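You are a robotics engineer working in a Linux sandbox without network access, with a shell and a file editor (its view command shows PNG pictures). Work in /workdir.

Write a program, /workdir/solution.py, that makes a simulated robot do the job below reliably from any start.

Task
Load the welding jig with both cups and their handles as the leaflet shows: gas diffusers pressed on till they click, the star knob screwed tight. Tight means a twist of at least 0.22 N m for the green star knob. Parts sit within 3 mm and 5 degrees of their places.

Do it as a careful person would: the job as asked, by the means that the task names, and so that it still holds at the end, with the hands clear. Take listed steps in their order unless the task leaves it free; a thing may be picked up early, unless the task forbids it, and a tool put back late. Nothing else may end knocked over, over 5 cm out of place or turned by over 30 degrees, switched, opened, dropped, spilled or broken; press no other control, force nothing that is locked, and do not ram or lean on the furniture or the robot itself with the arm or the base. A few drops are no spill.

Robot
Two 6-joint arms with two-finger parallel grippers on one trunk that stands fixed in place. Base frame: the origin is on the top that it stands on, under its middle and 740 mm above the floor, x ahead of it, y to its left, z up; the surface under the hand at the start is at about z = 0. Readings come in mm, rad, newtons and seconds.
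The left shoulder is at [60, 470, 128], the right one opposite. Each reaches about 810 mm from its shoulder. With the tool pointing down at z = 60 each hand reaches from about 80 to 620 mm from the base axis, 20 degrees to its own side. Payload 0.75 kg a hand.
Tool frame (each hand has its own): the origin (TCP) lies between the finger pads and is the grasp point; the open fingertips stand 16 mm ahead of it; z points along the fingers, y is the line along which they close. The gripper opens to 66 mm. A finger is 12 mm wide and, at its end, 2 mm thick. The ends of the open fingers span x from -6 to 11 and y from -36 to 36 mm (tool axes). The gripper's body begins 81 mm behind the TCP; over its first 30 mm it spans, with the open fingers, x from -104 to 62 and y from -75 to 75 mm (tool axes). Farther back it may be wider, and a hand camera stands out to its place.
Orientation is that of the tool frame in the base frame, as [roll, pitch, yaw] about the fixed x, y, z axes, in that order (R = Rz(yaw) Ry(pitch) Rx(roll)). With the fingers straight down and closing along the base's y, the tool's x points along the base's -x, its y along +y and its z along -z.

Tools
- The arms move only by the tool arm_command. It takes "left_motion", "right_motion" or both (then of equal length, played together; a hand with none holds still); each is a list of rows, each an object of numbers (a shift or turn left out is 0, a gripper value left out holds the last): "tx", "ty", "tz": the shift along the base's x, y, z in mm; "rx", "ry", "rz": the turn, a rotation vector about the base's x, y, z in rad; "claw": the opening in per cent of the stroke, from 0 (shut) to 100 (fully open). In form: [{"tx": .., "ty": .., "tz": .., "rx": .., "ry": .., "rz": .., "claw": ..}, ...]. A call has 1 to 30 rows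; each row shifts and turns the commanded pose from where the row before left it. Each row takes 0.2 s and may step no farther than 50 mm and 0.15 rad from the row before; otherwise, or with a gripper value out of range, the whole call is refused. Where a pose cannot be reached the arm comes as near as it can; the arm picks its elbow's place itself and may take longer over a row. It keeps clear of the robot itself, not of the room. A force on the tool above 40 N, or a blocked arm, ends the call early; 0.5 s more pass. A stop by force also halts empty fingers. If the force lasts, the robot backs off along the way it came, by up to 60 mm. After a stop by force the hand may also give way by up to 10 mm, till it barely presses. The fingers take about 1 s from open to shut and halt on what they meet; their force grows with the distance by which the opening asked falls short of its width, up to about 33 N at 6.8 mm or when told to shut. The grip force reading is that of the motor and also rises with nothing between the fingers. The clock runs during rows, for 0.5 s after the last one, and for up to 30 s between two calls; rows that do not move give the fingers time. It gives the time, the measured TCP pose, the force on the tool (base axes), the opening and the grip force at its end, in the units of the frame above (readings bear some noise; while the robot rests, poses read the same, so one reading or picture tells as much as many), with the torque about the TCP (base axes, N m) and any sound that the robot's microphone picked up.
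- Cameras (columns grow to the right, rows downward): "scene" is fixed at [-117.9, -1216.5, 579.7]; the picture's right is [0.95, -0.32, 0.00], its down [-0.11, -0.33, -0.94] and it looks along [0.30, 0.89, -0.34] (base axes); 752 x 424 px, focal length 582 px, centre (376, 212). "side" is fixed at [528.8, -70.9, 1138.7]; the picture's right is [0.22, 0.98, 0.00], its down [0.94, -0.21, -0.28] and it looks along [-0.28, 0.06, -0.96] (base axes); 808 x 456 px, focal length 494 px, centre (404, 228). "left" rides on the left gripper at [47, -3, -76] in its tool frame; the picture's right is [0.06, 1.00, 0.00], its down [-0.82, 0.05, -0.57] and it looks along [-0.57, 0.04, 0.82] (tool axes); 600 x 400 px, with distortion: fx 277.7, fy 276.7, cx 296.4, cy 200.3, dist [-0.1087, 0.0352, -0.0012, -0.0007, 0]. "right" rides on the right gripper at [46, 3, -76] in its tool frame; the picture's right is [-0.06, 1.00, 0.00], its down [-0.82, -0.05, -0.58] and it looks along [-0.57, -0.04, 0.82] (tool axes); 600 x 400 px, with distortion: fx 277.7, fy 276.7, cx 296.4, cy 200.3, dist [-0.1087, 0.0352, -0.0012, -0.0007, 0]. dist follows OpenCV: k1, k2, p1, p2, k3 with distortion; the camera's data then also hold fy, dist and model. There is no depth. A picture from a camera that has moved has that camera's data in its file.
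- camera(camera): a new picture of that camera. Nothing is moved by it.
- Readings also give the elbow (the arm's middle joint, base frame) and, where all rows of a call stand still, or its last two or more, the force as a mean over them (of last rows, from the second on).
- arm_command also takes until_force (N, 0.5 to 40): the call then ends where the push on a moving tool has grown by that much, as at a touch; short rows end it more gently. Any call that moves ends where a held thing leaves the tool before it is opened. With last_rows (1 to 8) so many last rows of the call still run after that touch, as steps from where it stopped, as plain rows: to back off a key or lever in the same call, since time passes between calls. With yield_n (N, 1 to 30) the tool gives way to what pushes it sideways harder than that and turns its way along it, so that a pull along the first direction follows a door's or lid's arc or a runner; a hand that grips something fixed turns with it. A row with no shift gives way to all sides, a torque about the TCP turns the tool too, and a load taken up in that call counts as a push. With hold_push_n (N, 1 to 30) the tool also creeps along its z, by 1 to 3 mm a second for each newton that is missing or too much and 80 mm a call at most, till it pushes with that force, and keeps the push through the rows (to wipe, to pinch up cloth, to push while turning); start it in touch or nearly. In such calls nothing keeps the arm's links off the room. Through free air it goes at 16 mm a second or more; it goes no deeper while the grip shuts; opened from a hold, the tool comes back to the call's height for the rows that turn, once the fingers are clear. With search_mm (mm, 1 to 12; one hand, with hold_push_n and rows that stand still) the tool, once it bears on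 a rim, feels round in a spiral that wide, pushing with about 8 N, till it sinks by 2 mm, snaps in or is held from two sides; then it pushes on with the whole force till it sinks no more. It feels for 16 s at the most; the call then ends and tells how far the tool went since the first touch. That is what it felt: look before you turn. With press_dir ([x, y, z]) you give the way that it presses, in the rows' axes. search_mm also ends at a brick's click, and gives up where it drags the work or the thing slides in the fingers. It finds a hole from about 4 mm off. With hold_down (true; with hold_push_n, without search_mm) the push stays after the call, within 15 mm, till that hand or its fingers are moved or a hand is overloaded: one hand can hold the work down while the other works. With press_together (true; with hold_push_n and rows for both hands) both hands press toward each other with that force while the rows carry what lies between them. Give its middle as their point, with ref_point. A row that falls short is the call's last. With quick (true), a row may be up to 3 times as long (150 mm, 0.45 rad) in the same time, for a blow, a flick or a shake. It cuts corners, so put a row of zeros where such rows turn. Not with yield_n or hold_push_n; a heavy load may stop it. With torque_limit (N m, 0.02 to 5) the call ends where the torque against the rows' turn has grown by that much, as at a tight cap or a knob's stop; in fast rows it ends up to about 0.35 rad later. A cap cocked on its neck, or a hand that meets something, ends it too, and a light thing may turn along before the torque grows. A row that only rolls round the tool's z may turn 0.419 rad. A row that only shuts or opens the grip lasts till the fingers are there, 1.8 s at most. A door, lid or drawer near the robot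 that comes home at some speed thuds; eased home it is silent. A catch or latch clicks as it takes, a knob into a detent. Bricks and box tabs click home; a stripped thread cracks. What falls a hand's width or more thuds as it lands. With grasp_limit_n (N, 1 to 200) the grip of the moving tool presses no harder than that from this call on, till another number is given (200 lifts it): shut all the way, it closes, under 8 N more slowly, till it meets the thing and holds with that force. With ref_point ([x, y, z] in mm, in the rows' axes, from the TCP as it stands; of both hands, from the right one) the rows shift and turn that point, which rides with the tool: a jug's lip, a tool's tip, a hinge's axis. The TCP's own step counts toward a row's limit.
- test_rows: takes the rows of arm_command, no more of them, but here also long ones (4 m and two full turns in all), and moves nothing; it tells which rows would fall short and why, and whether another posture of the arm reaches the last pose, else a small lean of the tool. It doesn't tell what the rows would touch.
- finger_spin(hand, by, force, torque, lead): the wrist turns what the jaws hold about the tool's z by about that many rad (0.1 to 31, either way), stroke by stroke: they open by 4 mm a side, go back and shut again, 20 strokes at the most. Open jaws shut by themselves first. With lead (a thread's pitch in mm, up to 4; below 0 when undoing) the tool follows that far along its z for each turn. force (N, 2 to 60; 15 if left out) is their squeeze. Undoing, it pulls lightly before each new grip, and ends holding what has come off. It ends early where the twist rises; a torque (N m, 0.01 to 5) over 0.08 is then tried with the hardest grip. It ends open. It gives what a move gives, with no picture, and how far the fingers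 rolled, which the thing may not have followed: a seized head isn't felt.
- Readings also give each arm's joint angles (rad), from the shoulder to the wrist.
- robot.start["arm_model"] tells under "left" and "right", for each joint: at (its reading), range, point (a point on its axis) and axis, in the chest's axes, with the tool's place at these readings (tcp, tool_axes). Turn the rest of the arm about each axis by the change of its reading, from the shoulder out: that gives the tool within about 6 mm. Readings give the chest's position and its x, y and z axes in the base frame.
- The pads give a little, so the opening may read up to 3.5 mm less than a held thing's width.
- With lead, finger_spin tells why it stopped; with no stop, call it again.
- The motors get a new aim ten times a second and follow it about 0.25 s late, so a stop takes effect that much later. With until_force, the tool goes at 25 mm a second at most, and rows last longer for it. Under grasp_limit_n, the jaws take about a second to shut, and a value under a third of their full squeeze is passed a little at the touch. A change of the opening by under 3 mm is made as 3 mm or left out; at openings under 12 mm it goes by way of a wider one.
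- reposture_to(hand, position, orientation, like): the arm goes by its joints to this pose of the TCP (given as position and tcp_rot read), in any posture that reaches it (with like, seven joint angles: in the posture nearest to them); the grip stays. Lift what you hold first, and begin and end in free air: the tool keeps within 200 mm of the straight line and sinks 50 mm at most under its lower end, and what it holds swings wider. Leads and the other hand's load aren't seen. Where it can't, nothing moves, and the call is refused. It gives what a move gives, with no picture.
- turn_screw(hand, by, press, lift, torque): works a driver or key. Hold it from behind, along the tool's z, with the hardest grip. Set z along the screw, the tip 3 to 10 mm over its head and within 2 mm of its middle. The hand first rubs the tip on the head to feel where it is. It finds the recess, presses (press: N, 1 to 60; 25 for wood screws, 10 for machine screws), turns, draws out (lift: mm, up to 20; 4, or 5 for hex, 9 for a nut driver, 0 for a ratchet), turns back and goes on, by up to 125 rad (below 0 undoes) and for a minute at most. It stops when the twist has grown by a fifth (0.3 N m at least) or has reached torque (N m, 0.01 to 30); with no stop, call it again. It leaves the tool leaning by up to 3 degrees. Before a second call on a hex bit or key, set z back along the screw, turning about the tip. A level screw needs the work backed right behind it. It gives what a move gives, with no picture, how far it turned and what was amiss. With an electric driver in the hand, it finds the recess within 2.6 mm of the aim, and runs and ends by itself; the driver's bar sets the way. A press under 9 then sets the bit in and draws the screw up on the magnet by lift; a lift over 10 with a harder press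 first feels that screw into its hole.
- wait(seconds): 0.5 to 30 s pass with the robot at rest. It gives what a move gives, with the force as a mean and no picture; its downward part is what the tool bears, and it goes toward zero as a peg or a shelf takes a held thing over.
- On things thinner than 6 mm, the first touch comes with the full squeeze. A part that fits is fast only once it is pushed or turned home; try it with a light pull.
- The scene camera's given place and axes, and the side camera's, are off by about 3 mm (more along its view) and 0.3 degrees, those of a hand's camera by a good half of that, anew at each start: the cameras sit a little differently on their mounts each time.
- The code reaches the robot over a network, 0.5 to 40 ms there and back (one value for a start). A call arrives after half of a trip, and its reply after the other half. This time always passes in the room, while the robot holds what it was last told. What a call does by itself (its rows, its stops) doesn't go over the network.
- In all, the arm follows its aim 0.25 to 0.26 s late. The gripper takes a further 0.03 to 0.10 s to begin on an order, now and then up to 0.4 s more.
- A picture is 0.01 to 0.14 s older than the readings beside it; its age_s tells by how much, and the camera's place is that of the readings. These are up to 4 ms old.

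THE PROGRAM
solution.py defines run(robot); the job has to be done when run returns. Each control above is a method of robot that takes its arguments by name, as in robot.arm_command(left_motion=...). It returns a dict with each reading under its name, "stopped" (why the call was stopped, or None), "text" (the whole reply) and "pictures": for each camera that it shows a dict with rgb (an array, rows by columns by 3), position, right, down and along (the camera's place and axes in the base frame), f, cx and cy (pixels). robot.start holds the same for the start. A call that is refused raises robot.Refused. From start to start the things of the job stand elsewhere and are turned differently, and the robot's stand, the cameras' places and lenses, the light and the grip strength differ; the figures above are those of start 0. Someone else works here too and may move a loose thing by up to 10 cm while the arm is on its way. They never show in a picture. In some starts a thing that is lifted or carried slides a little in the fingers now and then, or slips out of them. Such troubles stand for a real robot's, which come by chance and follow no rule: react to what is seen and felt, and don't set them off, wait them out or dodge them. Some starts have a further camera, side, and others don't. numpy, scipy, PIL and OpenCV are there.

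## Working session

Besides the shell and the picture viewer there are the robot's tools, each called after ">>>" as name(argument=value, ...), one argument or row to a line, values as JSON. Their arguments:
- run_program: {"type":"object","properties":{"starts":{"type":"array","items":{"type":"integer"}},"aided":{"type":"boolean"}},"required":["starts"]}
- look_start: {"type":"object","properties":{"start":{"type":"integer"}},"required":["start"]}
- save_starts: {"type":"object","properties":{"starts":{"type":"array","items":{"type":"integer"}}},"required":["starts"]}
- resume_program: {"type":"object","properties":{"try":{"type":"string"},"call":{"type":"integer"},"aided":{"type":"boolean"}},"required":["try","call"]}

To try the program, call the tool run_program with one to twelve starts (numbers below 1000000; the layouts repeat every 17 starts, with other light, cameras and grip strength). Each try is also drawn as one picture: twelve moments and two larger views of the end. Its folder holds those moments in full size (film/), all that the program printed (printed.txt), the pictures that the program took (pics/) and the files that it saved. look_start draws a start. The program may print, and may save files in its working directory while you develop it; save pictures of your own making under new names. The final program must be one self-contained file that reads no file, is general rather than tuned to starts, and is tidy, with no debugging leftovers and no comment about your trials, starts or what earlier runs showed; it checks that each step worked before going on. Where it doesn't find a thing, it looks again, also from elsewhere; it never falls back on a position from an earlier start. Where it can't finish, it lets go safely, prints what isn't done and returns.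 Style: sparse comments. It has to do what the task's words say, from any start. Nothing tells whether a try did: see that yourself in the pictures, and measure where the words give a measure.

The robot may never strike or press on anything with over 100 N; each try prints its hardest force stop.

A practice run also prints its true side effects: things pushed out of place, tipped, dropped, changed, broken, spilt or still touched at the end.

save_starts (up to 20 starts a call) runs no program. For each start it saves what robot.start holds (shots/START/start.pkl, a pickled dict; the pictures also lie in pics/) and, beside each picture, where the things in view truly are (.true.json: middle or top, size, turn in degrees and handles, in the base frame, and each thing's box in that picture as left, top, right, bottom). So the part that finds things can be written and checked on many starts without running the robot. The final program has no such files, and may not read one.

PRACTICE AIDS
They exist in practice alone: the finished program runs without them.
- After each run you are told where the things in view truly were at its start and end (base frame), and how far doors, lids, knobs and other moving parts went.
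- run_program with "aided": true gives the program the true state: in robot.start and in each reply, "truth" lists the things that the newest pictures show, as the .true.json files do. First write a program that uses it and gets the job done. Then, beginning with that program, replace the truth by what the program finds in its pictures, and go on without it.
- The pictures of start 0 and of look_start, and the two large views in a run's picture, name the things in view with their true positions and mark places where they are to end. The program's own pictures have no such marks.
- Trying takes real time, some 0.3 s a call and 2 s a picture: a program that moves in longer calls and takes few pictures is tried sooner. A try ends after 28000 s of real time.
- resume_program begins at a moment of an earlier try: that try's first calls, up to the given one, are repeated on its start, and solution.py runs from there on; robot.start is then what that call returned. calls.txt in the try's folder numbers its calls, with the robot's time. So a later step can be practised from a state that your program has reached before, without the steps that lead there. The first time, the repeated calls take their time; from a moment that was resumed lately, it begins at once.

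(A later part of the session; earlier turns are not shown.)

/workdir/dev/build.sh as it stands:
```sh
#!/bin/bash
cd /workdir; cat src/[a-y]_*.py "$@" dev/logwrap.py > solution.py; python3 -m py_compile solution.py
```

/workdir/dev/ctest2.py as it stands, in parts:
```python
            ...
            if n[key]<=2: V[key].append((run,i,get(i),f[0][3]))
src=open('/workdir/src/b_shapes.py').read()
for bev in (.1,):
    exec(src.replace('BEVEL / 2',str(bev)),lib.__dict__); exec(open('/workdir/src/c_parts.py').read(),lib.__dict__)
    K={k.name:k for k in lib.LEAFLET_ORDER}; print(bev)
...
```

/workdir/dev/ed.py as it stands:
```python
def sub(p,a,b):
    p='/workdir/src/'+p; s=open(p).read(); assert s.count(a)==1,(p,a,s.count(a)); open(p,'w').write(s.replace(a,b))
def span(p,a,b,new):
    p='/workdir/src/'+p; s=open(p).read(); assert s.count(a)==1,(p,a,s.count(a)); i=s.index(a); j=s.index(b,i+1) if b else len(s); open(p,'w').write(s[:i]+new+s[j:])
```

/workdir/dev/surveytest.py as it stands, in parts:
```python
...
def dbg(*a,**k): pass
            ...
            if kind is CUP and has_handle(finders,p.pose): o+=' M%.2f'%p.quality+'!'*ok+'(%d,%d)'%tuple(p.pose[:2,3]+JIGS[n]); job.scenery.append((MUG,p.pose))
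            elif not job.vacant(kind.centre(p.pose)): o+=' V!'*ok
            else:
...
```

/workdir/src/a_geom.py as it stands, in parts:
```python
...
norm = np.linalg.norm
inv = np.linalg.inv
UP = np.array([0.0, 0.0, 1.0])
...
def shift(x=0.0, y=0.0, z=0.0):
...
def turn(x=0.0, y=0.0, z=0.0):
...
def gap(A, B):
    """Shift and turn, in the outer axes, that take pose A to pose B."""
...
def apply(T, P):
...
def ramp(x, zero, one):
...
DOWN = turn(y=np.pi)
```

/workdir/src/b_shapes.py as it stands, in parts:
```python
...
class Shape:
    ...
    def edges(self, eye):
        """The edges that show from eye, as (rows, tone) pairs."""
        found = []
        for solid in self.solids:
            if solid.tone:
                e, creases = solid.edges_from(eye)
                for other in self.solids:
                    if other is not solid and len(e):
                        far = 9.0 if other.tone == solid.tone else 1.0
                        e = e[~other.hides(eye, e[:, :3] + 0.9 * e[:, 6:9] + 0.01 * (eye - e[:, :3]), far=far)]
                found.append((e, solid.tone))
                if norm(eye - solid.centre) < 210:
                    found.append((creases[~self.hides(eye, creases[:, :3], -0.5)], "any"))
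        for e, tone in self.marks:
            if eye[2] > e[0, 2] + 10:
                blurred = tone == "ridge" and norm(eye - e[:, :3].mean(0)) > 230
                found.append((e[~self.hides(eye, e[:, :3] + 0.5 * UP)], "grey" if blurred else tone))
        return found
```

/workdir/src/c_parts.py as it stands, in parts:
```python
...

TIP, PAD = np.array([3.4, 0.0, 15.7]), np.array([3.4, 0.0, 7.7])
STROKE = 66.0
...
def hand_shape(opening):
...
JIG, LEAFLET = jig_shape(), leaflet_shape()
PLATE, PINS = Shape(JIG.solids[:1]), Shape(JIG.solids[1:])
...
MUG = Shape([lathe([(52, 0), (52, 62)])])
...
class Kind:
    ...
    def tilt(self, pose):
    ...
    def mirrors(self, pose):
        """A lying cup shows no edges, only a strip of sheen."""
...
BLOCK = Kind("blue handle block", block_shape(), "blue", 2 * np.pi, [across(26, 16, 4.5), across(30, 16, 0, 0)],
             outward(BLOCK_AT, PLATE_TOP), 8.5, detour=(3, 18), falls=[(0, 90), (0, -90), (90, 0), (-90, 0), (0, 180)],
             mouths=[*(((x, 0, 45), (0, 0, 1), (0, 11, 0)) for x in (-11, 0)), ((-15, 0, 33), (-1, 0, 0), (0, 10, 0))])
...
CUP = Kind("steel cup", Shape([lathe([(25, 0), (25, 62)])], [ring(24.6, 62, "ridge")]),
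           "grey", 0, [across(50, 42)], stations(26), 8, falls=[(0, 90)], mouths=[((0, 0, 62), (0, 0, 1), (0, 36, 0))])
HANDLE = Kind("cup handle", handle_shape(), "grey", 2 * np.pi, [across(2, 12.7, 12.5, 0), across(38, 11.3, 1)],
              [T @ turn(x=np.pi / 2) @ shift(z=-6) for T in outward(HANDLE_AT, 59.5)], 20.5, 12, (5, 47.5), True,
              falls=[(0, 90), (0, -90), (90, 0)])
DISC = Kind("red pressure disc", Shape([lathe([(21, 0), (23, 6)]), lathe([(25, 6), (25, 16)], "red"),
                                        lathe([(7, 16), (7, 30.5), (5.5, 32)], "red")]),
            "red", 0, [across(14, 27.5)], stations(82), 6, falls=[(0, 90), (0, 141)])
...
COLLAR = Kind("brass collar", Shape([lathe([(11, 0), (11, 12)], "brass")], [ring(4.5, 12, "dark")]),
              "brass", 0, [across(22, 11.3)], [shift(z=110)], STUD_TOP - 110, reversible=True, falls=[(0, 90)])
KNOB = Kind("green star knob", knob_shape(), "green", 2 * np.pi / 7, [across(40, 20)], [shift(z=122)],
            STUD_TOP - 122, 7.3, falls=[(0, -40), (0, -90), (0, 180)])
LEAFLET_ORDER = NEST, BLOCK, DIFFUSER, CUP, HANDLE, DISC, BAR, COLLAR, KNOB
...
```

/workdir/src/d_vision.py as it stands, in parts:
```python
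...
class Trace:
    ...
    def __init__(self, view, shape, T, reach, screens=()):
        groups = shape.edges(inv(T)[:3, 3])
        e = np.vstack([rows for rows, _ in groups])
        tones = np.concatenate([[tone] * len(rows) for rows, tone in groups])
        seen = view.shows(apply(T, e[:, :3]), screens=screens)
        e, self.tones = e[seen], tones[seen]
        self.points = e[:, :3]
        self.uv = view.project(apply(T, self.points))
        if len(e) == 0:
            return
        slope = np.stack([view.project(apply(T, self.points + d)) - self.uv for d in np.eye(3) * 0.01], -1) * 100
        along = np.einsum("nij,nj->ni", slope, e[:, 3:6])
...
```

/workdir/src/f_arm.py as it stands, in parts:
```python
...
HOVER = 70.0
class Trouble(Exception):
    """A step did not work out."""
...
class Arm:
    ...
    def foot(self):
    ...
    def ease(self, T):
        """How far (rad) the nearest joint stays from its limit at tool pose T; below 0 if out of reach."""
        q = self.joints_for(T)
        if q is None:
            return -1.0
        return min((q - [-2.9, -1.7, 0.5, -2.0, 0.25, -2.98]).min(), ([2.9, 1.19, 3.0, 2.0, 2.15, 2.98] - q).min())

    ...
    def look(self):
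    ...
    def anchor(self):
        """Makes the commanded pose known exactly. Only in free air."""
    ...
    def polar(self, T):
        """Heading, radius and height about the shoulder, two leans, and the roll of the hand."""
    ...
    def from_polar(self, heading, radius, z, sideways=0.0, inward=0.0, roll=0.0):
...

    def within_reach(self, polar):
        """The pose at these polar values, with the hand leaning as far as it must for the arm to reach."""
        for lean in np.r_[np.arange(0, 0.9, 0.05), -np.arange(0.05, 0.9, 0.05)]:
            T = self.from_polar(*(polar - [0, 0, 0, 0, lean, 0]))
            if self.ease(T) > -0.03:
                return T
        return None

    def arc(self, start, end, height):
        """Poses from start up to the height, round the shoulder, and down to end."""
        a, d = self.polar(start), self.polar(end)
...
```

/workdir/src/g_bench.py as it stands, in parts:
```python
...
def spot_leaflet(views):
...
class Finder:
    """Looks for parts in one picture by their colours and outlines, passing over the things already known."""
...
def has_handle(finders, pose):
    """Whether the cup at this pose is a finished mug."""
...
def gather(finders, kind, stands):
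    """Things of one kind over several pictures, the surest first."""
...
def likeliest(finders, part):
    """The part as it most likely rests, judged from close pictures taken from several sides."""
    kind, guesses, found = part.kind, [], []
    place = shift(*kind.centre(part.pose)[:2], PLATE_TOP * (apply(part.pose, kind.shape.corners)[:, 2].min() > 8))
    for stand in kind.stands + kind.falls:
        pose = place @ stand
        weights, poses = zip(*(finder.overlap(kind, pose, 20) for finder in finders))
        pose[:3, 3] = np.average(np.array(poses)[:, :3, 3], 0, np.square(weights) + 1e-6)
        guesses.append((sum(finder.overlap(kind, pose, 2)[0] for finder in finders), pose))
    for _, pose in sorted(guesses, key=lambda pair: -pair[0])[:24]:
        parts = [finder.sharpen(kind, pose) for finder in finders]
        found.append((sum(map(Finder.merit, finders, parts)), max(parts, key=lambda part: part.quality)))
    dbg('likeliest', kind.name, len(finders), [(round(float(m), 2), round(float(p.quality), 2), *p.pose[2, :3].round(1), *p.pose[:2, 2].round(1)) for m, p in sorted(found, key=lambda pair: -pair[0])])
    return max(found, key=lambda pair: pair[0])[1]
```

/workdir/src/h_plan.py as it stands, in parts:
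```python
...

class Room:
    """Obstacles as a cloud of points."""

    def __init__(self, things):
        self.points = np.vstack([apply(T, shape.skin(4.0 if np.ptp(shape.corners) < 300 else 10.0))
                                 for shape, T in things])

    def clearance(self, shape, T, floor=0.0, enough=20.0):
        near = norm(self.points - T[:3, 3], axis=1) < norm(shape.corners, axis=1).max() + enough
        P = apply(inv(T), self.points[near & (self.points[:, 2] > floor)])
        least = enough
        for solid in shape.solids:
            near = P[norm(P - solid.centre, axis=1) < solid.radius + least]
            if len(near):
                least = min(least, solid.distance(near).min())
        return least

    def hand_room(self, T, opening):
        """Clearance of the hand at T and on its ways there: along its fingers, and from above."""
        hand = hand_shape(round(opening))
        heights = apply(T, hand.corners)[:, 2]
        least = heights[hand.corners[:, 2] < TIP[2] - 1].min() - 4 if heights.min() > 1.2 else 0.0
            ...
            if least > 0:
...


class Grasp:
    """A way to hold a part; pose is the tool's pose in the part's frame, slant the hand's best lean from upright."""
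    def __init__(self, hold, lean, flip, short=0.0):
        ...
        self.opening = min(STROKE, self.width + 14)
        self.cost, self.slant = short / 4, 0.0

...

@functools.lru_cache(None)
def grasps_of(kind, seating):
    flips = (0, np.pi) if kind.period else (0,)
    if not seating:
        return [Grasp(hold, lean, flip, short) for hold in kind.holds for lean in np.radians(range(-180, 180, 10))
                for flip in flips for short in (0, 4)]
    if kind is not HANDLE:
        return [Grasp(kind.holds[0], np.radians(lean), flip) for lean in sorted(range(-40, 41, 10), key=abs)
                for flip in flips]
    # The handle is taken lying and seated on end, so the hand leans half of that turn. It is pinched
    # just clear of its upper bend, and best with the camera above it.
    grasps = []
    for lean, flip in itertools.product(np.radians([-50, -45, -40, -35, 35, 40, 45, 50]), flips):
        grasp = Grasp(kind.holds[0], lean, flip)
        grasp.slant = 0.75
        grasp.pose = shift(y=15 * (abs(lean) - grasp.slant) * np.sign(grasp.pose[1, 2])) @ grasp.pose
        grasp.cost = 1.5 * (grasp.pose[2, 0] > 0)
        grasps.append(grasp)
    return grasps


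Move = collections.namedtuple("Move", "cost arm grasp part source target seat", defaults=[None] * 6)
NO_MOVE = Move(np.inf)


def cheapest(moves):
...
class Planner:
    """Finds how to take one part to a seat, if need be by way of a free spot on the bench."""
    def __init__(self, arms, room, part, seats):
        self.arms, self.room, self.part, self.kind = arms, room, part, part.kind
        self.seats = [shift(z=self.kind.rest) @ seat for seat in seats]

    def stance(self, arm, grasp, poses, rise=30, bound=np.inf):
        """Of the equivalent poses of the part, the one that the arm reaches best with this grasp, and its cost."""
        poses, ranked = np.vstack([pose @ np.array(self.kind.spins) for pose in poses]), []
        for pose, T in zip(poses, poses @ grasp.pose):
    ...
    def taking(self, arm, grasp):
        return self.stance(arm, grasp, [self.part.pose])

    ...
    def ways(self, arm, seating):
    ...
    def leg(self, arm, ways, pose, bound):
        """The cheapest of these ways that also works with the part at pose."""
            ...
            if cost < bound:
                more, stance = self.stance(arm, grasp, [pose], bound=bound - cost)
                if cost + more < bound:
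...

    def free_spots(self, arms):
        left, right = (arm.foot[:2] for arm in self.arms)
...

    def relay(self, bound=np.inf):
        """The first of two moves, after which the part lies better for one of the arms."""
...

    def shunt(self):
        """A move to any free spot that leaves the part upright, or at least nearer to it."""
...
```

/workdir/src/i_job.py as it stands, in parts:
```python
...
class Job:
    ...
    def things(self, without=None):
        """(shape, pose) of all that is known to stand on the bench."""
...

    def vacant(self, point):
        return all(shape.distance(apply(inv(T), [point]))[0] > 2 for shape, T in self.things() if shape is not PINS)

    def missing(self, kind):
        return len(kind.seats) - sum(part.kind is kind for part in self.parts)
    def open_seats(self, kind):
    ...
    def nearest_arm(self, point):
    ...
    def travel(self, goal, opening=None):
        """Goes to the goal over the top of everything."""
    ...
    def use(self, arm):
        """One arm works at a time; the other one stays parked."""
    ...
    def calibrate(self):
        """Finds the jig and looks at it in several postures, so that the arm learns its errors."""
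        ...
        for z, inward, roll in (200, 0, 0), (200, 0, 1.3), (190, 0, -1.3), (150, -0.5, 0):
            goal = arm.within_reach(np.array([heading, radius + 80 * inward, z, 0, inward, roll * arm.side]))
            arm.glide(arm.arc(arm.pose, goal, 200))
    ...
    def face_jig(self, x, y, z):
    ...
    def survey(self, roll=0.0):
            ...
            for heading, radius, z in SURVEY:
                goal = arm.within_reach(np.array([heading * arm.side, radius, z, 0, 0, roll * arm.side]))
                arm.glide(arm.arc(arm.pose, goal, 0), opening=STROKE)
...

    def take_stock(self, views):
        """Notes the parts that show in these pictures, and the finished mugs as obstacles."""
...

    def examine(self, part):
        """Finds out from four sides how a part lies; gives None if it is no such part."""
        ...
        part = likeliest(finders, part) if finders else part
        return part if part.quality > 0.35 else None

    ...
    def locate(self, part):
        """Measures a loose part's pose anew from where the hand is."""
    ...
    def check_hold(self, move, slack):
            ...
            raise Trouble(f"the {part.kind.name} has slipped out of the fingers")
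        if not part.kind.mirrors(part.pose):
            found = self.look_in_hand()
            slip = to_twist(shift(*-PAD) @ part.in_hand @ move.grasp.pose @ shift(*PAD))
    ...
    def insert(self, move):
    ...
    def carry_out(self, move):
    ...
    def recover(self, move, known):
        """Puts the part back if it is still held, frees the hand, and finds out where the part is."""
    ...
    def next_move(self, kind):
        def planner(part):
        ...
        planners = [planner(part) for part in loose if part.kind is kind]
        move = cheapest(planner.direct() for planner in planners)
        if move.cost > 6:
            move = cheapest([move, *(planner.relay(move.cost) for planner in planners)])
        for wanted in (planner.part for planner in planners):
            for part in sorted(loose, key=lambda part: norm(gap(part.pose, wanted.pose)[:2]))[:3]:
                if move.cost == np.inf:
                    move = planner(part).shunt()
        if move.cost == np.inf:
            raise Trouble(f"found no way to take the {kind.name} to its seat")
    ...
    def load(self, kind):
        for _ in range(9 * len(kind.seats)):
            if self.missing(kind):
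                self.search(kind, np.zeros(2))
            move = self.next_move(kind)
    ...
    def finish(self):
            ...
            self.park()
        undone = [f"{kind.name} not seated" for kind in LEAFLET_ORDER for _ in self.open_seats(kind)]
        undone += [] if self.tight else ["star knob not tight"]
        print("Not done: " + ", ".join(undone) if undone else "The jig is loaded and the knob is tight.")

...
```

View /workdir/pics/s.png

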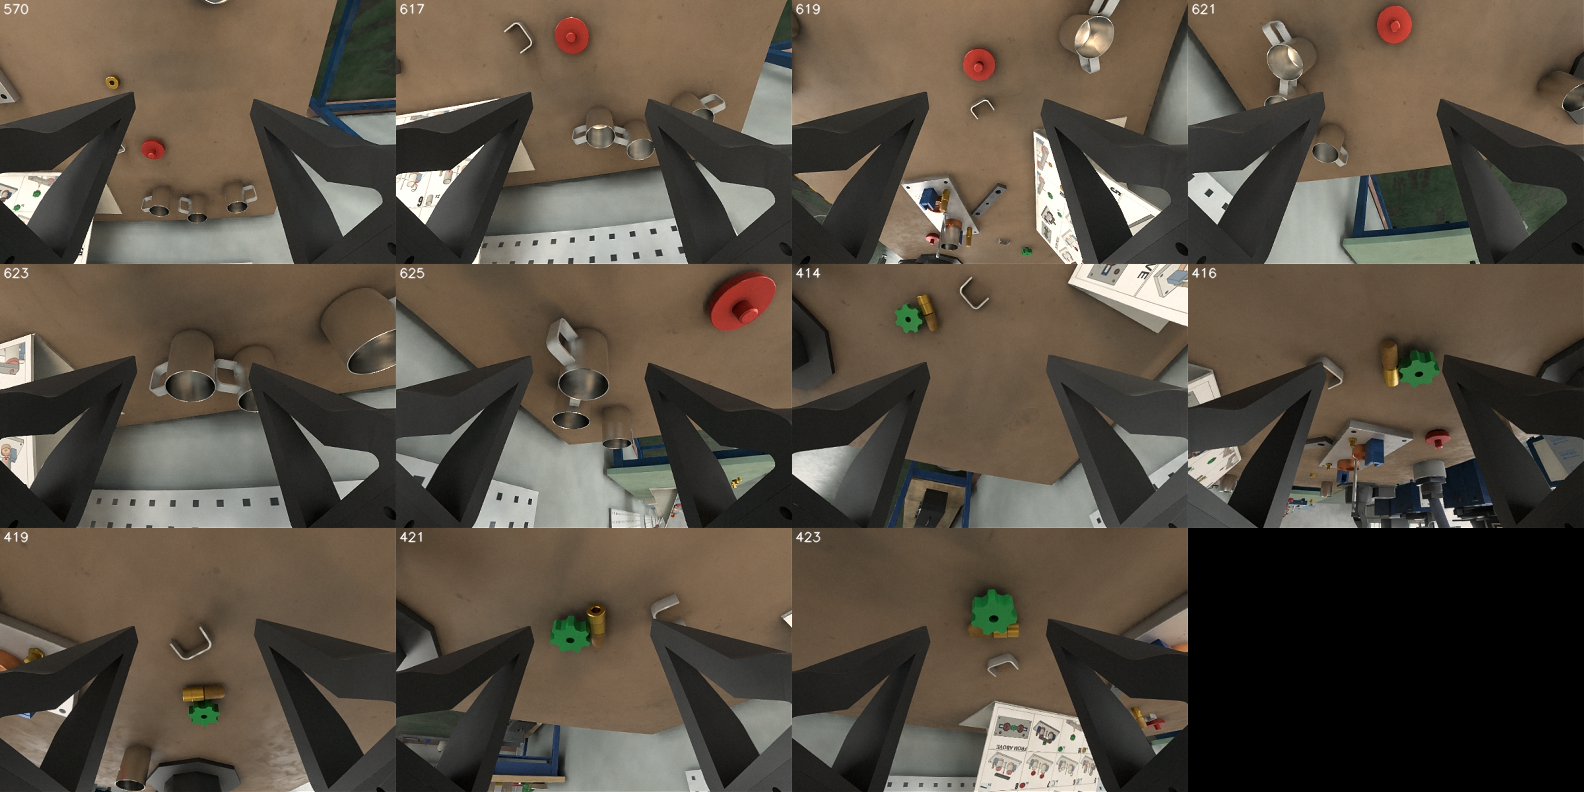

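```bash
cd /workdir/dev && export OMP_NUM_THREADS=1 && python3 - <<'EOF'
from ed import *
sub('f_arm.py',"[-2.9, -1.7, 0.5, -2.0, 0.25, -2.98]","[-2.9, -1.7, 0.68, -2.0, 0.25, -2.98]")
span('f_arm.py','    def within_reach','    def arc','''    def within_reach(self, polar):
        """The pose at these polar values, with the hand leaning, or drawn in, as far as it must be to get there."""
        leans = np.arange(0, 0.9, 0.05)
        for nearer, lean in itertools.product(range(0, 100, 10), np.r_[leans, -leans]):
            T = self.from_polar(*(np.array(polar) - [0, nearer, 0, 0, lean, 0]))
            if self.ease(T) > -0.03:
                return T
        return None

''')
span('h_plan.py','    def free_spots','    def relay','''    def free_spots(self, arms, shunned=(np.inf, 0)):
        left, right = (arm.foot[:2] for arm in self.arms)
        ahead = (left - right)[::-1] * [1, -1] / norm(left - right)
        spots = np.array([right + t * (left - right) + d * ahead for t in np.linspace(0, 1, 95) for d in range(0, 420, 8)])
        spots = spots[norm(spots - shunned, axis=1) > ELBOW_ROOM]
        clear = cKDTree(self.room.points[:, :2]).query(spots)[0] - self.kind.radius
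        reach = np.array([norm(spots - arm.foot[:2], axis=1) for arm in arms])
        cost = (ramp(reach, 380, 700).sum(0) * 4 + ramp(reach, 280, 150).sum(0) * 3 + 3 * ramp(clear, 70, 10)
                + norm(spots - self.part.pose[:2, 3], axis=1) / 1000)
        chosen = []
        for k in np.argsort(cost):
            if len(chosen) < 8 and clear[k] > 13 and all(norm(spots[k] - spot) > 45 for spot in chosen):
                chosen.append(spots[k])
        return chosen

''')
span('h_plan.py','    def shunt',None,'''    def shunt(self, shunned):
        """A move to a free spot away from the shunned one, leaving the part upright or else easy to raise."""
        best, kind = NO_MOVE, self.kind
        for extra, arm in itertools.product((0, 8), self.arms):
            takes = self.ways(arm, False)
            for spot in self.free_spots([arm], shunned) if takes else ():
                outward = (spot - arm.foot[:2]) / norm(spot - arm.foot[:2])
                lying = [fall for fall in kind.falls if kind.tilt(fall) < 2 and fall[:2, 2] @ outward > 0.4]
                for pose in (shift(*spot) @ stand for stand in (lying if extra else kind.stands)[::2]):
                    cost, grasp, target = self.leg(arm, takes, pose, best.cost - extra - 0.5)
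                    if extra + cost < best.cost and self.room.clearance(kind.shape, pose) > 8:
                        best = Move(extra + cost, arm, grasp, self.part, self.taking(arm, grasp)[1], target)
        return best


''')
sub('h_plan.py','class Room:','ELBOW_ROOM = 130.0\n\n\nclass Room:')
span('i_job.py','        for wanted in (planner.part','        if move.cost == np.inf:\n            raise','''        for wanted in (planner.part for planner in planners):
            for distance, k in sorted((norm(gap(part.pose, wanted.pose)[:2]), k) for k, part in enumerate(loose)):
                if move.cost == np.inf and distance < ELBOW_ROOM - 10 and (distance or kind.tilt(wanted.pose) > 0.3):
                    move = planner(loose[k]).shunt(wanted.pose[:2, 3])
''')
span('i_job.py','    def take_stock','    def examine','''    def is_loose_part(self, finders, part):
        """Tells a part from the things already known and from finished mugs, which it notes as obstacles."""
        centre = part.kind.centre(part.pose)[None]
        if any(shape.distance(apply(inv(T), centre))[0] < 2 for shape, T in self.things() if shape is not PINS):
            return False
        mug = part.kind is CUP and CUP.tilt(part.pose) < 0.3 and has_handle(finders, part.pose)
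        self.scenery += [(MUG, part.pose)] if mug else []
        return not mug

    def take_stock(self, views):
        finders = [Finder(view, self.things()) for view in views]
        for kind in filter(self.missing, LEAFLET_ORDER):
            for part in gather(finders, kind, kind.stands):
                dbg('seen', kind.name, part.quality, part.pose)
                if part.quality > 0.6 and self.is_loose_part(finders, part) and self.missing(kind):
                    self.parts.append(part)

    def look_round(self, point, roll):
        arm, room = self.use(self.nearest_arm(point)), Room(self.things())
        heading, radius = arm.polar(shift(*point[:2]) @ DOWN)[:2]
        for z in range(230, 331, 25):
            goal = arm.within_reach([heading, np.clip(radius - 30, 200, 430), z, 0, 0, roll])
            if room.clearance(hand_shape(STROKE), goal) > 17:
                break
        self.travel(goal, STROKE)
        return self.look()

    def search(self, kind, point):
        """Looks for a lost part, first round the point and then all over the bench."""
        finders, refuted = [], []
        for roll in None, 0, 1.6, -1.6:
            views = [self.look_round(point, way) for way in (-1.6, 0, 1.6)] if roll is None else self.survey(roll)
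            finders += [Finder(view, self.things()) for view in views]
            for part in gather(finders, kind, kind.stands + kind.falls):
                dbg('seen', kind.name, part.quality, part.pose, float(kind.tilt(part.pose)))
                place = kind.centre(part.pose)[:2]
                worthwhile = part.quality > 0.6 or norm(place - point[:2]) < 250
                if worthwhile and all(norm(place - spot) > 30 for spot in refuted) and self.is_loose_part(finders, part):
                    part = part if kind.tilt(part.pose) < 0.3 and part.quality > 0.8 else self.examine(part)
                    if part:
                        return self.parts.append(part)
                    refuted.append(place)
        raise Trouble(f"a {kind.name} is nowhere to be seen")

''')
sub('i_job.py',"        return part if part.quality > 0.35 else None","        return part if part.quality > 0.45 and self.is_loose_part(finders, part) else None")
span('i_job.py','    def vacant','    def missing','')
sub('i_job.py',"arm.within_reach(np.array([heading, radius + 80 * inward, z, 0, inward, roll * arm.side]))","arm.within_reach([heading, radius + 80 * inward, z, 0, inward, roll * arm.side])")
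sub('i_job.py',"arm.within_reach(np.array([heading * arm.side, radius, z, 0, 0, roll * arm.side]))","arm.within_reach([heading * arm.side, radius, z, 0, 0, roll * arm.side])")
sub('g_bench.py',"*p.pose[2, :3].round(1), *p.pose[:2, 2].round(1))","*p.pose[2, :3].round(1).tolist(), *p.pose[:2, 2].round(1).tolist())")
EOF
sed -i 's/not job.vacant(kind.centre(p.pose))/not job.is_loose_part(finders,p)/' surveytest.py
(python3 plantest2.py 0 1 2 3 4 5 6 7 8 > /tmp/p1.txt 2>&1 &) ; python3 plantest2.py 9 10 11 12 13 14 15 16; sleep 20; cat /tmp/p1.txt
```

```text
 9 ne: l1.0 r1.1 bl: r0.5 l5.9 di: r1.6 l1.7 cu: r0.1 l0.8 ha: r2.1 l5.4>(-189,139) r2.0 di: r0.0 l0.7 ba: r0.9 co: l1.8 kn: r0.7 0.37 14s
10 ne: r0.9 r5.7 bl: r0.6 r4.2 di: r1.6 l3.6 cu: r0.1 l1.2 ha: r2.1 l5.4>(-195,193) r2.0 di: r0.0 r2.1 ba: r1.8 co: r0.2 kn: r0.1 0.61 14s
11 ne: r0.8 l4.2>(-151,27) r0.9 bl: r0.2 r4.1 di: r1.6 l2.0 cu: l0.8 r0.8 ha: r3.4 l3.6 di: l0.7 r0.8 ba: r0.1 co: l2.5 kn: r0.0 0.65 18s
12 ne: r0.9 l1.0 bl: r0.6 l0.8 di: r1.7 l2.7 cu: l0.1 r0.8 ha: r3.4 l5.5>(130,330) l2.2 di: r0.0 l0.9 ba: r0.1 co: r0.2 kn: r0.0 0.51 13s
13 ne: r0.7 l4.0>(-162,172) r1.0 bl: r0.4 l4.4>(-178,191) r0.6 di: r1.6 l6.1 cu: r0.1 l2.4 ha: l3.9 r5.4>(78,-238) r2.1 di: r0.0 r1.5 ba: r4.7 co: r2.4 kn: r0.1 0.67 18s
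14 ne: l0.9 l2.3 bl: l0.6 r5.7 di: r1.7 l1.7 cu: r0.0 l0.1 ha: l3.4 r4.6 di: l0.0 r0.0 ba: l0.2 co: l0.3 kn: r1.5 0.61 12s
15 ne: l0.8 r4.0>(-146,-39) l0.9 bl: r0.8 l1.2 di: l1.7 r2.4 cu: l0.1 r0.8 ha: r2.2 l5.3>(126,220) l2.1 di: l0.0 r0.7 ba: r2.3 co: l0.3 kn: r2.3 0.65 23s
16 ne: l0.8 l2.0 bl: l0.5 r1.5 di: r1.7 l1.7 cu: r0.0 l0.1 ha: l2.1 r4.7 di: r0.0 l0.0 ba: l0.1 co: l0.2 kn: r1.7 0.61 15s
 0 ne: r0.9 l1.0 bl: l1.9 r4.2 di: r1.6 l1.7 cu: r0.1 l0.5 ha: r2.1 l5.3>(-194,140) r2.0 di: r0.0 l0.7 ba: r1.7 co: l1.7 kn: r0.8 0.35 14s
 1 ne: r0.9 r1.2 bl: r0.4 l3.2 di: r1.6 l3.6 cu: r0.1 l1.1 ha: r2.1 l5.4>(-193,191) r2.0 di: r0.0 l5.9 ba: r0.1 co: l2.6 kn: r0.1 0.61 12s
 2 ne: r1.0 l1.0 bl: l4.0 l9.5>(-122,-72) r1.9 di: r1.7 l1.8 cu: l0.1 r0.1 ha: r3.1 l4.2 di: r0.0 l0.0 ba: r0.1 co: r4.2 kn: r0.8 0.34 19s
 3 ne: l1.0 r1.9 bl: r0.7 l0.7 di: r1.7 l1.9 cu: r0.1 l0.1 ha: l2.1 r4.1 di: r0.0 l0.0 ba: l0.9 co: l0.9 kn: r0.7 0.18 11s
 4 ne: l1.0 r1.0 bl: r0.5 r4.3>(-157,39) l0.6 di: l1.7 r1.8 cu: r0.1 l0.1 ha: l2.2 r5.4>(-197,-181) l2.0 di: l0.0 r0.2 ba: l0.4 co: l0.2 kn: r1.7 0.52 18s
 5 ne: r0.8 l4.2>(-151,26) r0.9 bl: r0.1 r0.7 di: r1.6 l1.9 cu: r0.1 l0.8 ha: l2.2 r3.6 di: r0.0 r0.7 ba: r0.2 co: l2.5 kn: l2.3 0.65 16s
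 6 ne: r0.9 r4.1 bl: r0.5 l0.7 di: r1.7 l1.8 cu: l0.1 r0.1 ha: r2.1 l5.1 di: r0.0 l0.4 ba: r0.8 co: l1.7 kn: r0.1 0.54 11s
 7 ne: r0.9 l1.0 bl: l0.4 r2.6 di: r1.7 l1.8 cu: l0.4 r0.8 ha: r3.1 l5.4>(-191,141) r2.0 di: r0.0 l0.7 ba: r2.5 co: l1.8 kn: r0.7 0.37 14s
 8 ne: l0.9 r1.0 bl: l0.5 r3.0 di: r1.7 l1.7 cu: l0.1 r0.2 ha: l2.8 r5.4>(-194,-137) l2.0 di: l0.0 r0.7 ba: l0.3 co: l0.2 kn: r1.5 0.33 12s
```

```bash
cd /workdir/dev && export OMP_NUM_THREADS=1 && python3 - <<'EOF'
from ed import *
span('h_plan.py','''    @functools.lru_cache(None)
    def seating''','    def leg','''    @functools.lru_cache(None)
    def seating(self, arm, grasp, k):
        rise = max(self.kind.touch, self.kind.detour[1]) - self.kind.rest + 15
        return self.stance(arm, grasp, shift(z=self.kind.rest) @ self.seats[k], rise)

    def direct(self, k):
        """The best single move to seat number k."""
        best = NO_MOVE
        for grasp, arm in itertools.product(grasps_of(self.kind, True), self.arms):
            if self.kind.tilt(self.part.pose) < 0.3 and grasp.cost + self.taking(arm, grasp)[0] < best.cost:
                (first, source), (second, target) = self.taking(arm, grasp), self.seating(arm, grasp, k)
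                cost = grasp.cost + first + second
                if cost < best.cost:
                    best = Move(cost, arm, grasp, self.part, source, target, shift(z=-self.kind.rest) @ target)
        return best

    def ways(self, arm, seating):
        """The grasps that serve to seat the part, or else to take it, with their costs."""
        ways = []
        for grasp in grasps_of(self.kind, seating):
            ends = [self.seating(arm, grasp, k) for k in range(len(self.seats))] if seating else [self.taking(arm, grasp)]
            ways.append((grasp.cost + min(cost for cost, _ in ends), grasp))
        return sorted((way for way in ways if way[0] < np.inf), key=lambda way: way[0])

''')
sub('h_plan.py','''    def stance(self, arm, grasp, poses, rise=30, bound=np.inf):''','''    def stance(self, arm, grasp, pose, rise=30, bound=np.inf):''')
sub('h_plan.py','''        poses, ranked = np.vstack([pose @ np.array(self.kind.spins) for pose in poses]), []''','''        poses, ranked = pose @ np.array(self.kind.spins), []''')
sub('h_plan.py','''self.stance(arm, grasp, [self.part.pose])''','''self.stance(arm, grasp, self.part.pose)''')
sub('h_plan.py','''self.stance(arm, grasp, [pose], bound=bound - cost)''','''self.stance(arm, grasp, pose, bound=bound - cost)''')
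sub('h_plan.py','''        self.arms, self.room, self.part, self.kind = arms, room, part, part.kind
        self.seats = [shift(z=self.kind.rest) @ seat for seat in seats]
''','''        self.arms, self.room, self.part, self.kind, self.seats = arms, room, part, part.kind, seats
''')
sub('i_job.py','''        move = cheapest(planner.direct() for planner in planners)
''','''        plans = [list(map(Planner.direct, planners, order)) for order in itertools.permutations(range(len(planners)))]
        move = cheapest(min(plans, key=lambda plan: sum(min(move.cost, 7) for move in plan)))
''')
sub('i_job.py','''            if self.missing(kind):
                self.search(kind, np.zeros(2))''','''            while self.missing(kind):
                self.search(kind, np.zeros(2))''')
EOF
(python3 plantest2.py 0 1 2 3 4 5 6 7 8 > /tmp/p1.txt 2>&1 &) ; python3 plantest2.py 9 10 11 12 13 14 15 16; sleep 20; cat /tmp/p1.txt
```

```text
 9 ne: l1.0 r1.1 bl: r0.5 l5.9 di: r1.6 l1.7 cu: r0.1 l0.8 ha: r2.2 l2.7 di: r0.0 l0.7 ba: r0.9 co: l1.8 kn: r0.7 0.37 14s
10 ne: r0.9 l1.5 bl: r0.6 r4.2 di: r1.6 l3.6 cu: r0.4 r0.8 ha: r2.1 l5.4>(-195,193) r2.0 di: r0.0 l1.5 ba: r1.6 co: r0.2 kn: r0.1 0.61 16s
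11 ne: r1.0 l1.0 bl: r0.5 l2.1 di: r1.6 l2.0 cu: l0.8 r0.8 ha: r3.4 l3.6 di: l0.7 r0.8 ba: r0.1 co: l2.5 kn: r0.0 0.65 18s
12 ne: r0.9 l1.0 bl: r0.6 l0.8 di: r1.7 l2.7 cu: l0.1 r0.8 ha: r3.4 l5.5>(130,330) l2.2 di: r0.0 l0.9 ba: r0.1 co: r0.2 kn: r0.0 0.51 17s
13 ne: r0.9 l1.8 bl: r0.6 l2.7 di: r1.6 l6.1 cu: r0.4 r2.1 ha: l3.8 r5.4>(78,-238) r2.1 di: r0.0 r1.4 ba: r4.7 co: r2.4 kn: r0.1 0.67 16s
14 ne: l1.0 r1.0 bl: l0.6 r5.7 di: r1.7 l1.7 cu: r0.0 l0.1 ha: l3.4 r4.6 di: l0.0 r0.0 ba: l0.2 co: l0.3 kn: r1.5 0.61 14s
15 ne: l1.0 r1.0 bl: r0.8 l1.2 di: l1.7 r2.4 cu: l0.1 r0.8 ha: r2.2 l5.3>(126,220) l2.1 di: l0.0 r0.7 ba: r2.3 co: l0.3 kn: r2.3 0.65 21s
16 ne: l1.0 r1.0 bl: l0.5 r1.5 di: r1.7 l1.7 cu: r0.0 l0.1 ha: l2.1 r4.7 di: r0.0 l0.0 ba: l0.1 co: l0.2 kn: r1.7 0.61 17s
 0 ne: r0.9 l1.0 bl: l1.9 r4.2 di: r1.6 l1.7 cu: r0.1 l0.5 ha: r2.1 l5.3>(-194,140) r2.0 di: r0.0 l0.7 ba: r1.7 co: l1.7 kn: r0.8 0.35 16s
 1 ne: r0.9 r1.1 bl: r0.4 l3.2 di: r1.6 l3.6 cu: r0.1 l1.1 ha: r2.1 l3.5 di: r0.0 l1.4 ba: r0.1 co: l2.6 kn: r0.1 0.61 13s
 2 ne: r1.0 l1.0 bl: l4.0 l9.5>(-122,-72) r1.9 di: r1.7 l1.8 cu: l0.1 r0.1 ha: r3.1 l4.2 di: r0.0 l0.0 ba: r0.1 co: r4.2 kn: r0.8 0.34 23s
 3 ne: l1.0 r1.9 bl: r0.7 l0.7 di: r1.7 l1.9 cu: r0.1 l0.1 ha: l2.1 r4.1 di: r0.0 l0.0 ba: l0.9 co: l0.9 kn: r0.7 0.18 15s
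 4 ne: l1.0 r1.0 bl: r0.5 r4.3>(-157,39) l0.6 di: l1.7 r1.8 cu: r0.1 l0.1 ha: l2.6 r5.6 di: l0.0 r0.2 ba: l0.4 co: l0.2 kn: r1.7 0.52 18s
 5 ne: r0.9 l1.0 bl: r0.1 r0.7 di: r1.6 l1.9 cu: r0.1 l0.8 ha: l2.2 r3.6 di: r0.0 r0.7 ba: r0.2 co: l2.5 kn: l2.3 0.65 15s
 6 ne: r1.0 l1.0 bl: r0.5 l0.7 di: r1.7 l1.8 cu: l0.1 r0.1 ha: r2.1 l5.1 di: r0.0 l0.4 ba: r0.8 co: l1.7 kn: r0.1 0.54 12s
 7 ne: r0.9 l1.0 bl: l0.4 r2.6 di: r1.7 l1.8 cu: l0.4 r0.8 ha: r3.1 l5.4>(-191,141) r2.0 di: r0.0 l0.7 ba: r2.5 co: l1.8 kn: r0.7 0.37 15s
 8 ne: l0.9 r1.0 bl: l0.5 r3.0 di: r1.7 l1.7 cu: l0.1 r0.2 ha: l2.8 r5.4>(-194,-137) l2.0 di: l0.0 r0.7 ba: l0.3 co: l0.2 kn: r1.5 0.33 12s
```

```bash
cd /workdir && cat > dev/tip.py <<'EOF'

# development only: lays parts over so that the recovery can be practised
RNG=np.random.default_rng(2)
TEST=[CUP,CUP,DISC,DISC,KNOB,KNOB,COLLAR,HANDLE,BLOCK]
def work(self):
    for self.arm in self.arms:
        self.arm.anchor(); self.face_jig(255, 250, 280)
    for self.arm in self.arms: self.calibrate()
    views = self.survey(); self.scenery.append((LEAFLET, spot_leaflet(views))); self.take_stock(views)
    for kind in TEST:
      try:
        part=[p for p in self.parts if p.kind is kind][0]
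        pl=Planner(self.arms,Room(self.things(part)),part,kind.seats); arm=self.nearest_arm(part.pose[:2,3]); takes=pl.ways(arm,False); spots=pl.free_spots([arm])
        for _ in range(60):
            pose=shift(*spots[RNG.integers(len(spots))],12)@kind.falls[RNG.integers(len(kind.falls))]
            cost,grasp,target=pl.leg(arm,takes,pose,30)
            if grasp: break
        else: print('no way to tip',kind.name); continue
        move=Move(cost,arm,grasp,part,pl.taking(arm,grasp)[1],target)
        try: self.carry_out(move)
        except Trouble as t: print('while tipping',t)
        dbg('trouble','TIPPED',kind.name,float(kind.tilt(target)),target[2,:3],target[:2,2])
        self.recover(move,False)
        for k in range(5):
            part=[p for p in self.parts if p.kind is kind][-1]; up=kind.tilt(part.pose)<0.3
            pl=Planner(self.arms,Room(self.things(part)),part,kind.seats)
            move=pl.shunt((np.inf,0)) if up else pl.relay()
            if move.cost==np.inf: move=pl.shunt(part.pose[:2,3])
            if move.cost==np.inf: print('NO MOVE',kind.name); break
            try:
                if up:
                    self.use(move.arm); part.pose=move.source; self.travel(part.pose@move.grasp.pose@shift(z=-HOVER),66); self.locate(part); print('upright',kind.name,k); dbg('trouble','UPRIGHT'); break
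                self.carry_out(move)
            except Trouble as t:
                print(t); dbg('trouble',str(t)); self.recover(move,isinstance(t,Shifted))
      except (Trouble,IndexError) as t: print('GAVE UP',t)
    self.parts=[]
Job.work=work
EOF
sed -i 's/print("Not done: " + ", ".join(undone)/print("Not done: " + ", ".join(undone)/' src/i_job.py; python3 - <<'EOF'
import sys; sys.path.insert(0,'/workdir/dev')
from ed import *
span('i_job.py','        undone = [f"{kind.name} not seated"','\n\ndef run','''        unseated = [f"{len(self.open_seats(kind))} x {kind.name}" for kind in LEAFLET_ORDER if self.open_seats(kind)]
        print("Not seated: " + ", ".join(unseated) if unseated else "All parts are seated.")
        print("The star knob is tight." if self.tight else "The star knob is not tight.")
''')
EOF
dev/build.sh dev/tip.py
```

```text
(no output)
```

>>> run_program(
  starts=[3,17],
  aided=true,
)

```text
start 3: the program crashed; ended at 125 s after 65 calls; force stops 0; side effects: cj cup0 is still touched; picture: runs/023_start3/film.png
truly, at the start (base frame, mm): copper nest middle [487.0, 350.0, 9.0], turned 32.0 degrees; blue handle block middle [385.0, 162.0, 23.0], turned -170.0 degrees; small steel cup middle [407.0, 504.0, 31.0], turned 118.0 degrees; small cup handle middle [300.0, 195.0, 6.0], turned 91.0 degrees; red pressure disc middle [210.0, 246.0, 16.0], turned 68.0 degrees; copper nest middle [377.0, 42.0, 9.0], turned 74.0 degrees; blue handle block middle [321.0, -193.0, 23.0], turned 142.0 degrees; small steel cup middle [266.0, -272.0, 31.0], turned 168.0 degrees; small cup handle middle [364.0, -318.0, 6.0], turned -80.0 degrees; red pressure disc middle [257.0, -400.0, 16.0], turned -100.0 degrees; grey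 clamp bar middle [113.0, 223.0, 6.0], turned 63.0 degrees; brass collar middle [369.0, 365.0, 6.0], turned -97.0 degrees; gas diffuser middle [451.0, 95.0, 27.0], turned 95.0 degrees; gas diffuser middle [424.0, -223.0, 27.0], turned -46.0 degrees; green star knob middle [495.0, -336.0, 12.0], turned 46.0 degrees; leaflet middle [619.0, -19.0, 133.0], turned -81.0 degrees
truly, at the end (base frame, mm): copper nest middle [487.0, 350.0, 9.0], turned 32.0 degrees; blue handle block middle [385.0, 162.0, 23.0], turned -170.0 degrees; small steel cup middle [405.0, 503.0, 54.0], turned 118.0 degrees; small cup handle middle [300.0, 195.0, 6.0], turned 91.0 degrees; red pressure disc middle [210.0, 246.0, 16.0], turned 68.0 degrees; copper nest middle [377.0, 42.0, 9.0], turned 74.0 degrees; blue handle block middle [321.0, -193.0, 23.0], turned 142.0 degrees; small steel cup middle [266.0, -272.0, 31.0], turned 168.0 degrees; small cup handle middle [364.0, -318.0, 6.0], turned -80.0 degrees; red pressure disc middle [257.0, -400.0, 16.0], turned -100.0 degrees; grey clamp bar middle [113.0, 223.0, 6.0], turned 63.0 degrees; brass collar middle [369.0, 365.0, 6.0], turned -97.0 degrees; gas diffuser middle [451.0, 95.0, 27.0], turned 95.0 degrees; gas diffuser middle [424.0, -223.0, 27.0], turned -46.0 degrees; green star knob middle [495.0, -336.0, 12.0], turned 46.0 degrees; espresso mug middle [615.0, 573.0, 31.0], turned 110.0 degrees
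Traceback (most recent call last):
  File "solution.py", line 1866, in run
    try: _run(LOG)
         ~~~~^^^^^
  File "solution.py", line 1802, in run
    job.work()
    ~~~~~~~~^^
  File "solution.py", line 1825, in work
    try: self.carry_out(move)
         ~~~~~~~~~~~~~~^^^^^^
  File "solution.py", line 1709, in carry_out
    self.pick(move)
    ~~~~~~~~~^^^^^^
  File "solution.py", line 1600, in pick
    self.check_hold(move, 7)
    ~~~~~~~~~~~~~~~^^^^^^^^^
  File "solution.py", line 1553, in check_hold
    found = self.look_in_hand()
  File "solution.py", line 1536, in look_in_hand
    fit = self.refit(view, part, pose, respread(inv(pose) @ arm.pose @ shift(*PAD), spread))
  File "solution.py", line 1504, in refit
    fit = Fit(view, part.kind.shape, inv(view.pose) @ pose, spread, self.screens(view, part))
  File "solution.py", line 552, in __init__
    x = self.stage(x, narrower, tries // 2, last=narrower == 3)[0]
        ~~~~~~~~~~^^^^^^^^^^^^^^^^^^^^^^^^^^^^^^^^^^^^^^^^^^^^^
  File "solution.py", line 556, in stage
    trace = Trace(self.view, self.shape, self.guess @ from_twist(self.spread @ x), reach, self.screens)
  File "solution.py", line 491, in __init__
    e = np.vstack([rows for rows, _ in groups])
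ValueError: need at least one array to concatenate

start 17: the program crashed; ended at 123 s after 65 calls; force stops 0; side effects: cj cup0 is still touched; picture: runs/023_start17/film.png
truly, at the start (base frame, mm): copper nest middle [162.0, 162.0, 9.0], turned 32.0 degrees; blue handle block middle [462.0, 143.0, 23.0], turned 159.0 degrees; small steel cup middle [285.0, 236.0, 31.0], turned 16.0 degrees; small cup handle middle [392.0, 301.0, 6.0], turned 47.0 degrees; red pressure disc middle [478.0, 313.0, 16.0], turned -73.0 degrees; copper nest middle [361.0, -269.0, 9.0], turned 174.0 degrees; blue handle block middle [357.0, -357.0, 23.0], turned -50.0 degrees; small steel cup middle [288.0, -368.0, 31.0], turned 104.0 degrees; small cup handle middle [462.0, -286.0, 6.0], turned -111.0 degrees; red pressure disc middle [497.0, -354.0, 16.0], turned 99.0 degrees; grey clamp bar middle [447.0, 11.0, 6.0], turned -135.0 degrees; brass collar middle [265.0, 147.0, 6.0], turned -109.0 degrees; gas diffuser middle [215.0, 385.0, 27.0], turned -49.0 degrees; gas diffuser middle [169.0, -290.0, 27.0], turned -10.0 degrees; green star knob middle [439.0, -176.0, 12.0], turned 177.0 degrees; leaflet middle [653.0, -69.0, 133.0], turned -88.0 degrees
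truly, at the end (base frame, mm): copper nest middle [162.0, 162.0, 9.0], turned 32.0 degrees; blue handle block middle [462.0, 143.0, 23.0], turned 159.0 degrees; small steel cup middle [284.0, 237.0, 55.0], turned 17.0 degrees; small cup handle middle [392.0, 301.0, 6.0], turned 47.0 degrees; red pressure disc middle [478.0, 313.0, 16.0], turned -73.0 degrees; copper nest middle [361.0, -269.0, 9.0], turned 174.0 degrees; blue handle block middle [357.0, -357.0, 23.0], turned -50.0 degrees; small steel cup middle [288.0, -368.0, 31.0], turned 104.0 degrees; small cup handle middle [462.0, -286.0, 6.0], turned -111.0 degrees; red pressure disc middle [497.0, -354.0, 16.0], turned 99.0 degrees; grey clamp bar middle [447.0, 11.0, 6.0], turned -135.0 degrees; brass collar middle [265.0, 147.0, 6.0], turned -109.0 degrees; gas diffuser middle [215.0, 385.0, 27.0], turned -49.0 degrees; gas diffuser middle [169.0, -290.0, 27.0], turned -10.0 degrees; green star knob middle [439.0, -176.0, 12.0], turned 177.0 degrees; espresso mug middle [673.0, 307.0, 31.0], turned -75.0 degrees
Traceback (most recent call last):
  File "solution.py", line 1866, in run
    try: _run(LOG)
         ~~~~^^^^^
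  File "solution.py", line 1802, in run
    job.work()
    ~~~~~~~~^^
  File "solution.py", line 1825, in work
    try: self.carry_out(move)
         ~~~~~~~~~~~~~~^^^^^^
  File "solution.py", line 1709, in carry_out
    self.pick(move)
    ~~~~~~~~~^^^^^^
  File "solution.py", line 1600, in pick
    self.check_hold(move, 7)
    ~~~~~~~~~~~~~~~^^^^^^^^^
  File "solution.py", line 1553, in check_hold
    found = self.look_in_hand()
  File "solution.py", line 1536, in look_in_hand
    fit = self.refit(view, part, pose, respread(inv(pose) @ arm.pose @ shift(*PAD), spread))
  File "solution.py", line 1504, in refit
    fit = Fit(view, part.kind.shape, inv(view.pose) @ pose, spread, self.screens(view, part))
  File "solution.py", line 552, in __init__
    x = self.stage(x, narrower, tries // 2, last=narrower == 3)[0]
        ~~~~~~~~~~^^^^^^^^^^^^^^^^^^^^^^^^^^^^^^^^^^^^^^^^^^^^^
  File "solution.py", line 556, in stage
    trace = Trace(self.view, self.shape, self.guess @ from_twist(self.spread @ x), reach, self.screens)
  File "solution.py", line 491, in __init__
    e = np.vstack([rows for rows, _ in groups])
ValueError: need at least one array to concatenate
```

```bash
cd /workdir/dev && python3 - <<'EOF'
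from ed import *
sub('b_shapes.py','''        found = []
        for solid in self.solids:
            if solid.tone:''','''        found = [(np.zeros((0, 10)), "any")]
        for solid in self.solids:
            if solid.tone:''')
sub('d_vision.py','''        tones = np.concatenate([[tone] * len(rows) for rows, tone in groups])''','''        tones = np.concatenate([np.full(len(rows), tone) for rows, tone in groups])''')
span('h_plan.py','@functools.lru_cache(None)\ndef grasps_of','Move = coll','''@functools.lru_cache(None)
def grasps_of(kind, seating):
    flips = (0, np.pi) if kind.period else (0,)
    if seating:
        leans = [-50, -45, -40, -35, 35, 40, 45, 50] if kind is HANDLE else sorted(range(-40, 41, 10), key=abs)
        choices = itertools.product(kind.holds[:1], np.radians(leans), flips, [0])
    else:
        choices = itertools.product(kind.holds, np.radians(range(-180, 180, 10)), flips, [0, 4])
    grasps = []
    for hold, lean, flip, short in choices:
        grasp = Grasp(hold, lean, flip, short)
        if kind is HANDLE and seating:
            # Taken lying and seated on end, so the hand leans half of that turn. It is pinched just
            # clear of its upper bend, and best with the camera above it.
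            grasp.slant = 0.75
            grasp.pose = shift(y=15 * (abs(lean) - grasp.slant) * np.sign(grasp.pose[1, 2])) @ grasp.pose
            grasp.cost += 1.5 * (grasp.pose[2, 0] > 0)
        if kind is CUP:
            # Only its rim can be tracked, and only from above.
            grasp.blind = apply(grasp.pose, CAMERA)[2] < kind.height + 25
            grasp.cost += 4 * grasp.blind
        grasps.append(grasp)
    return [grasp for grasp in grasps if not (seating and grasp.blind)]


''')
sub('h_plan.py',"self.cost, self.slant = short / 4, 0.0","self.cost, self.slant, self.blind = short / 4, 0.0, False")
sub('c_parts.py',"TIP, PAD = np.array([3.4, 0.0, 15.7]), np.array([3.4, 0.0, 7.7])","TIP, PAD, CAMERA = np.array([[3.4, 0, 15.7], [3.4, 0, 7.7], [47, 0, -76]])")
sub('i_job.py',"        if not part.kind.mirrors(part.pose):\n","        if not move.grasp.blind and not part.kind.mirrors(part.pose):\n")
EOF
cd ..; dev/build.sh dev/tip.py
```

```text
(no output)
```

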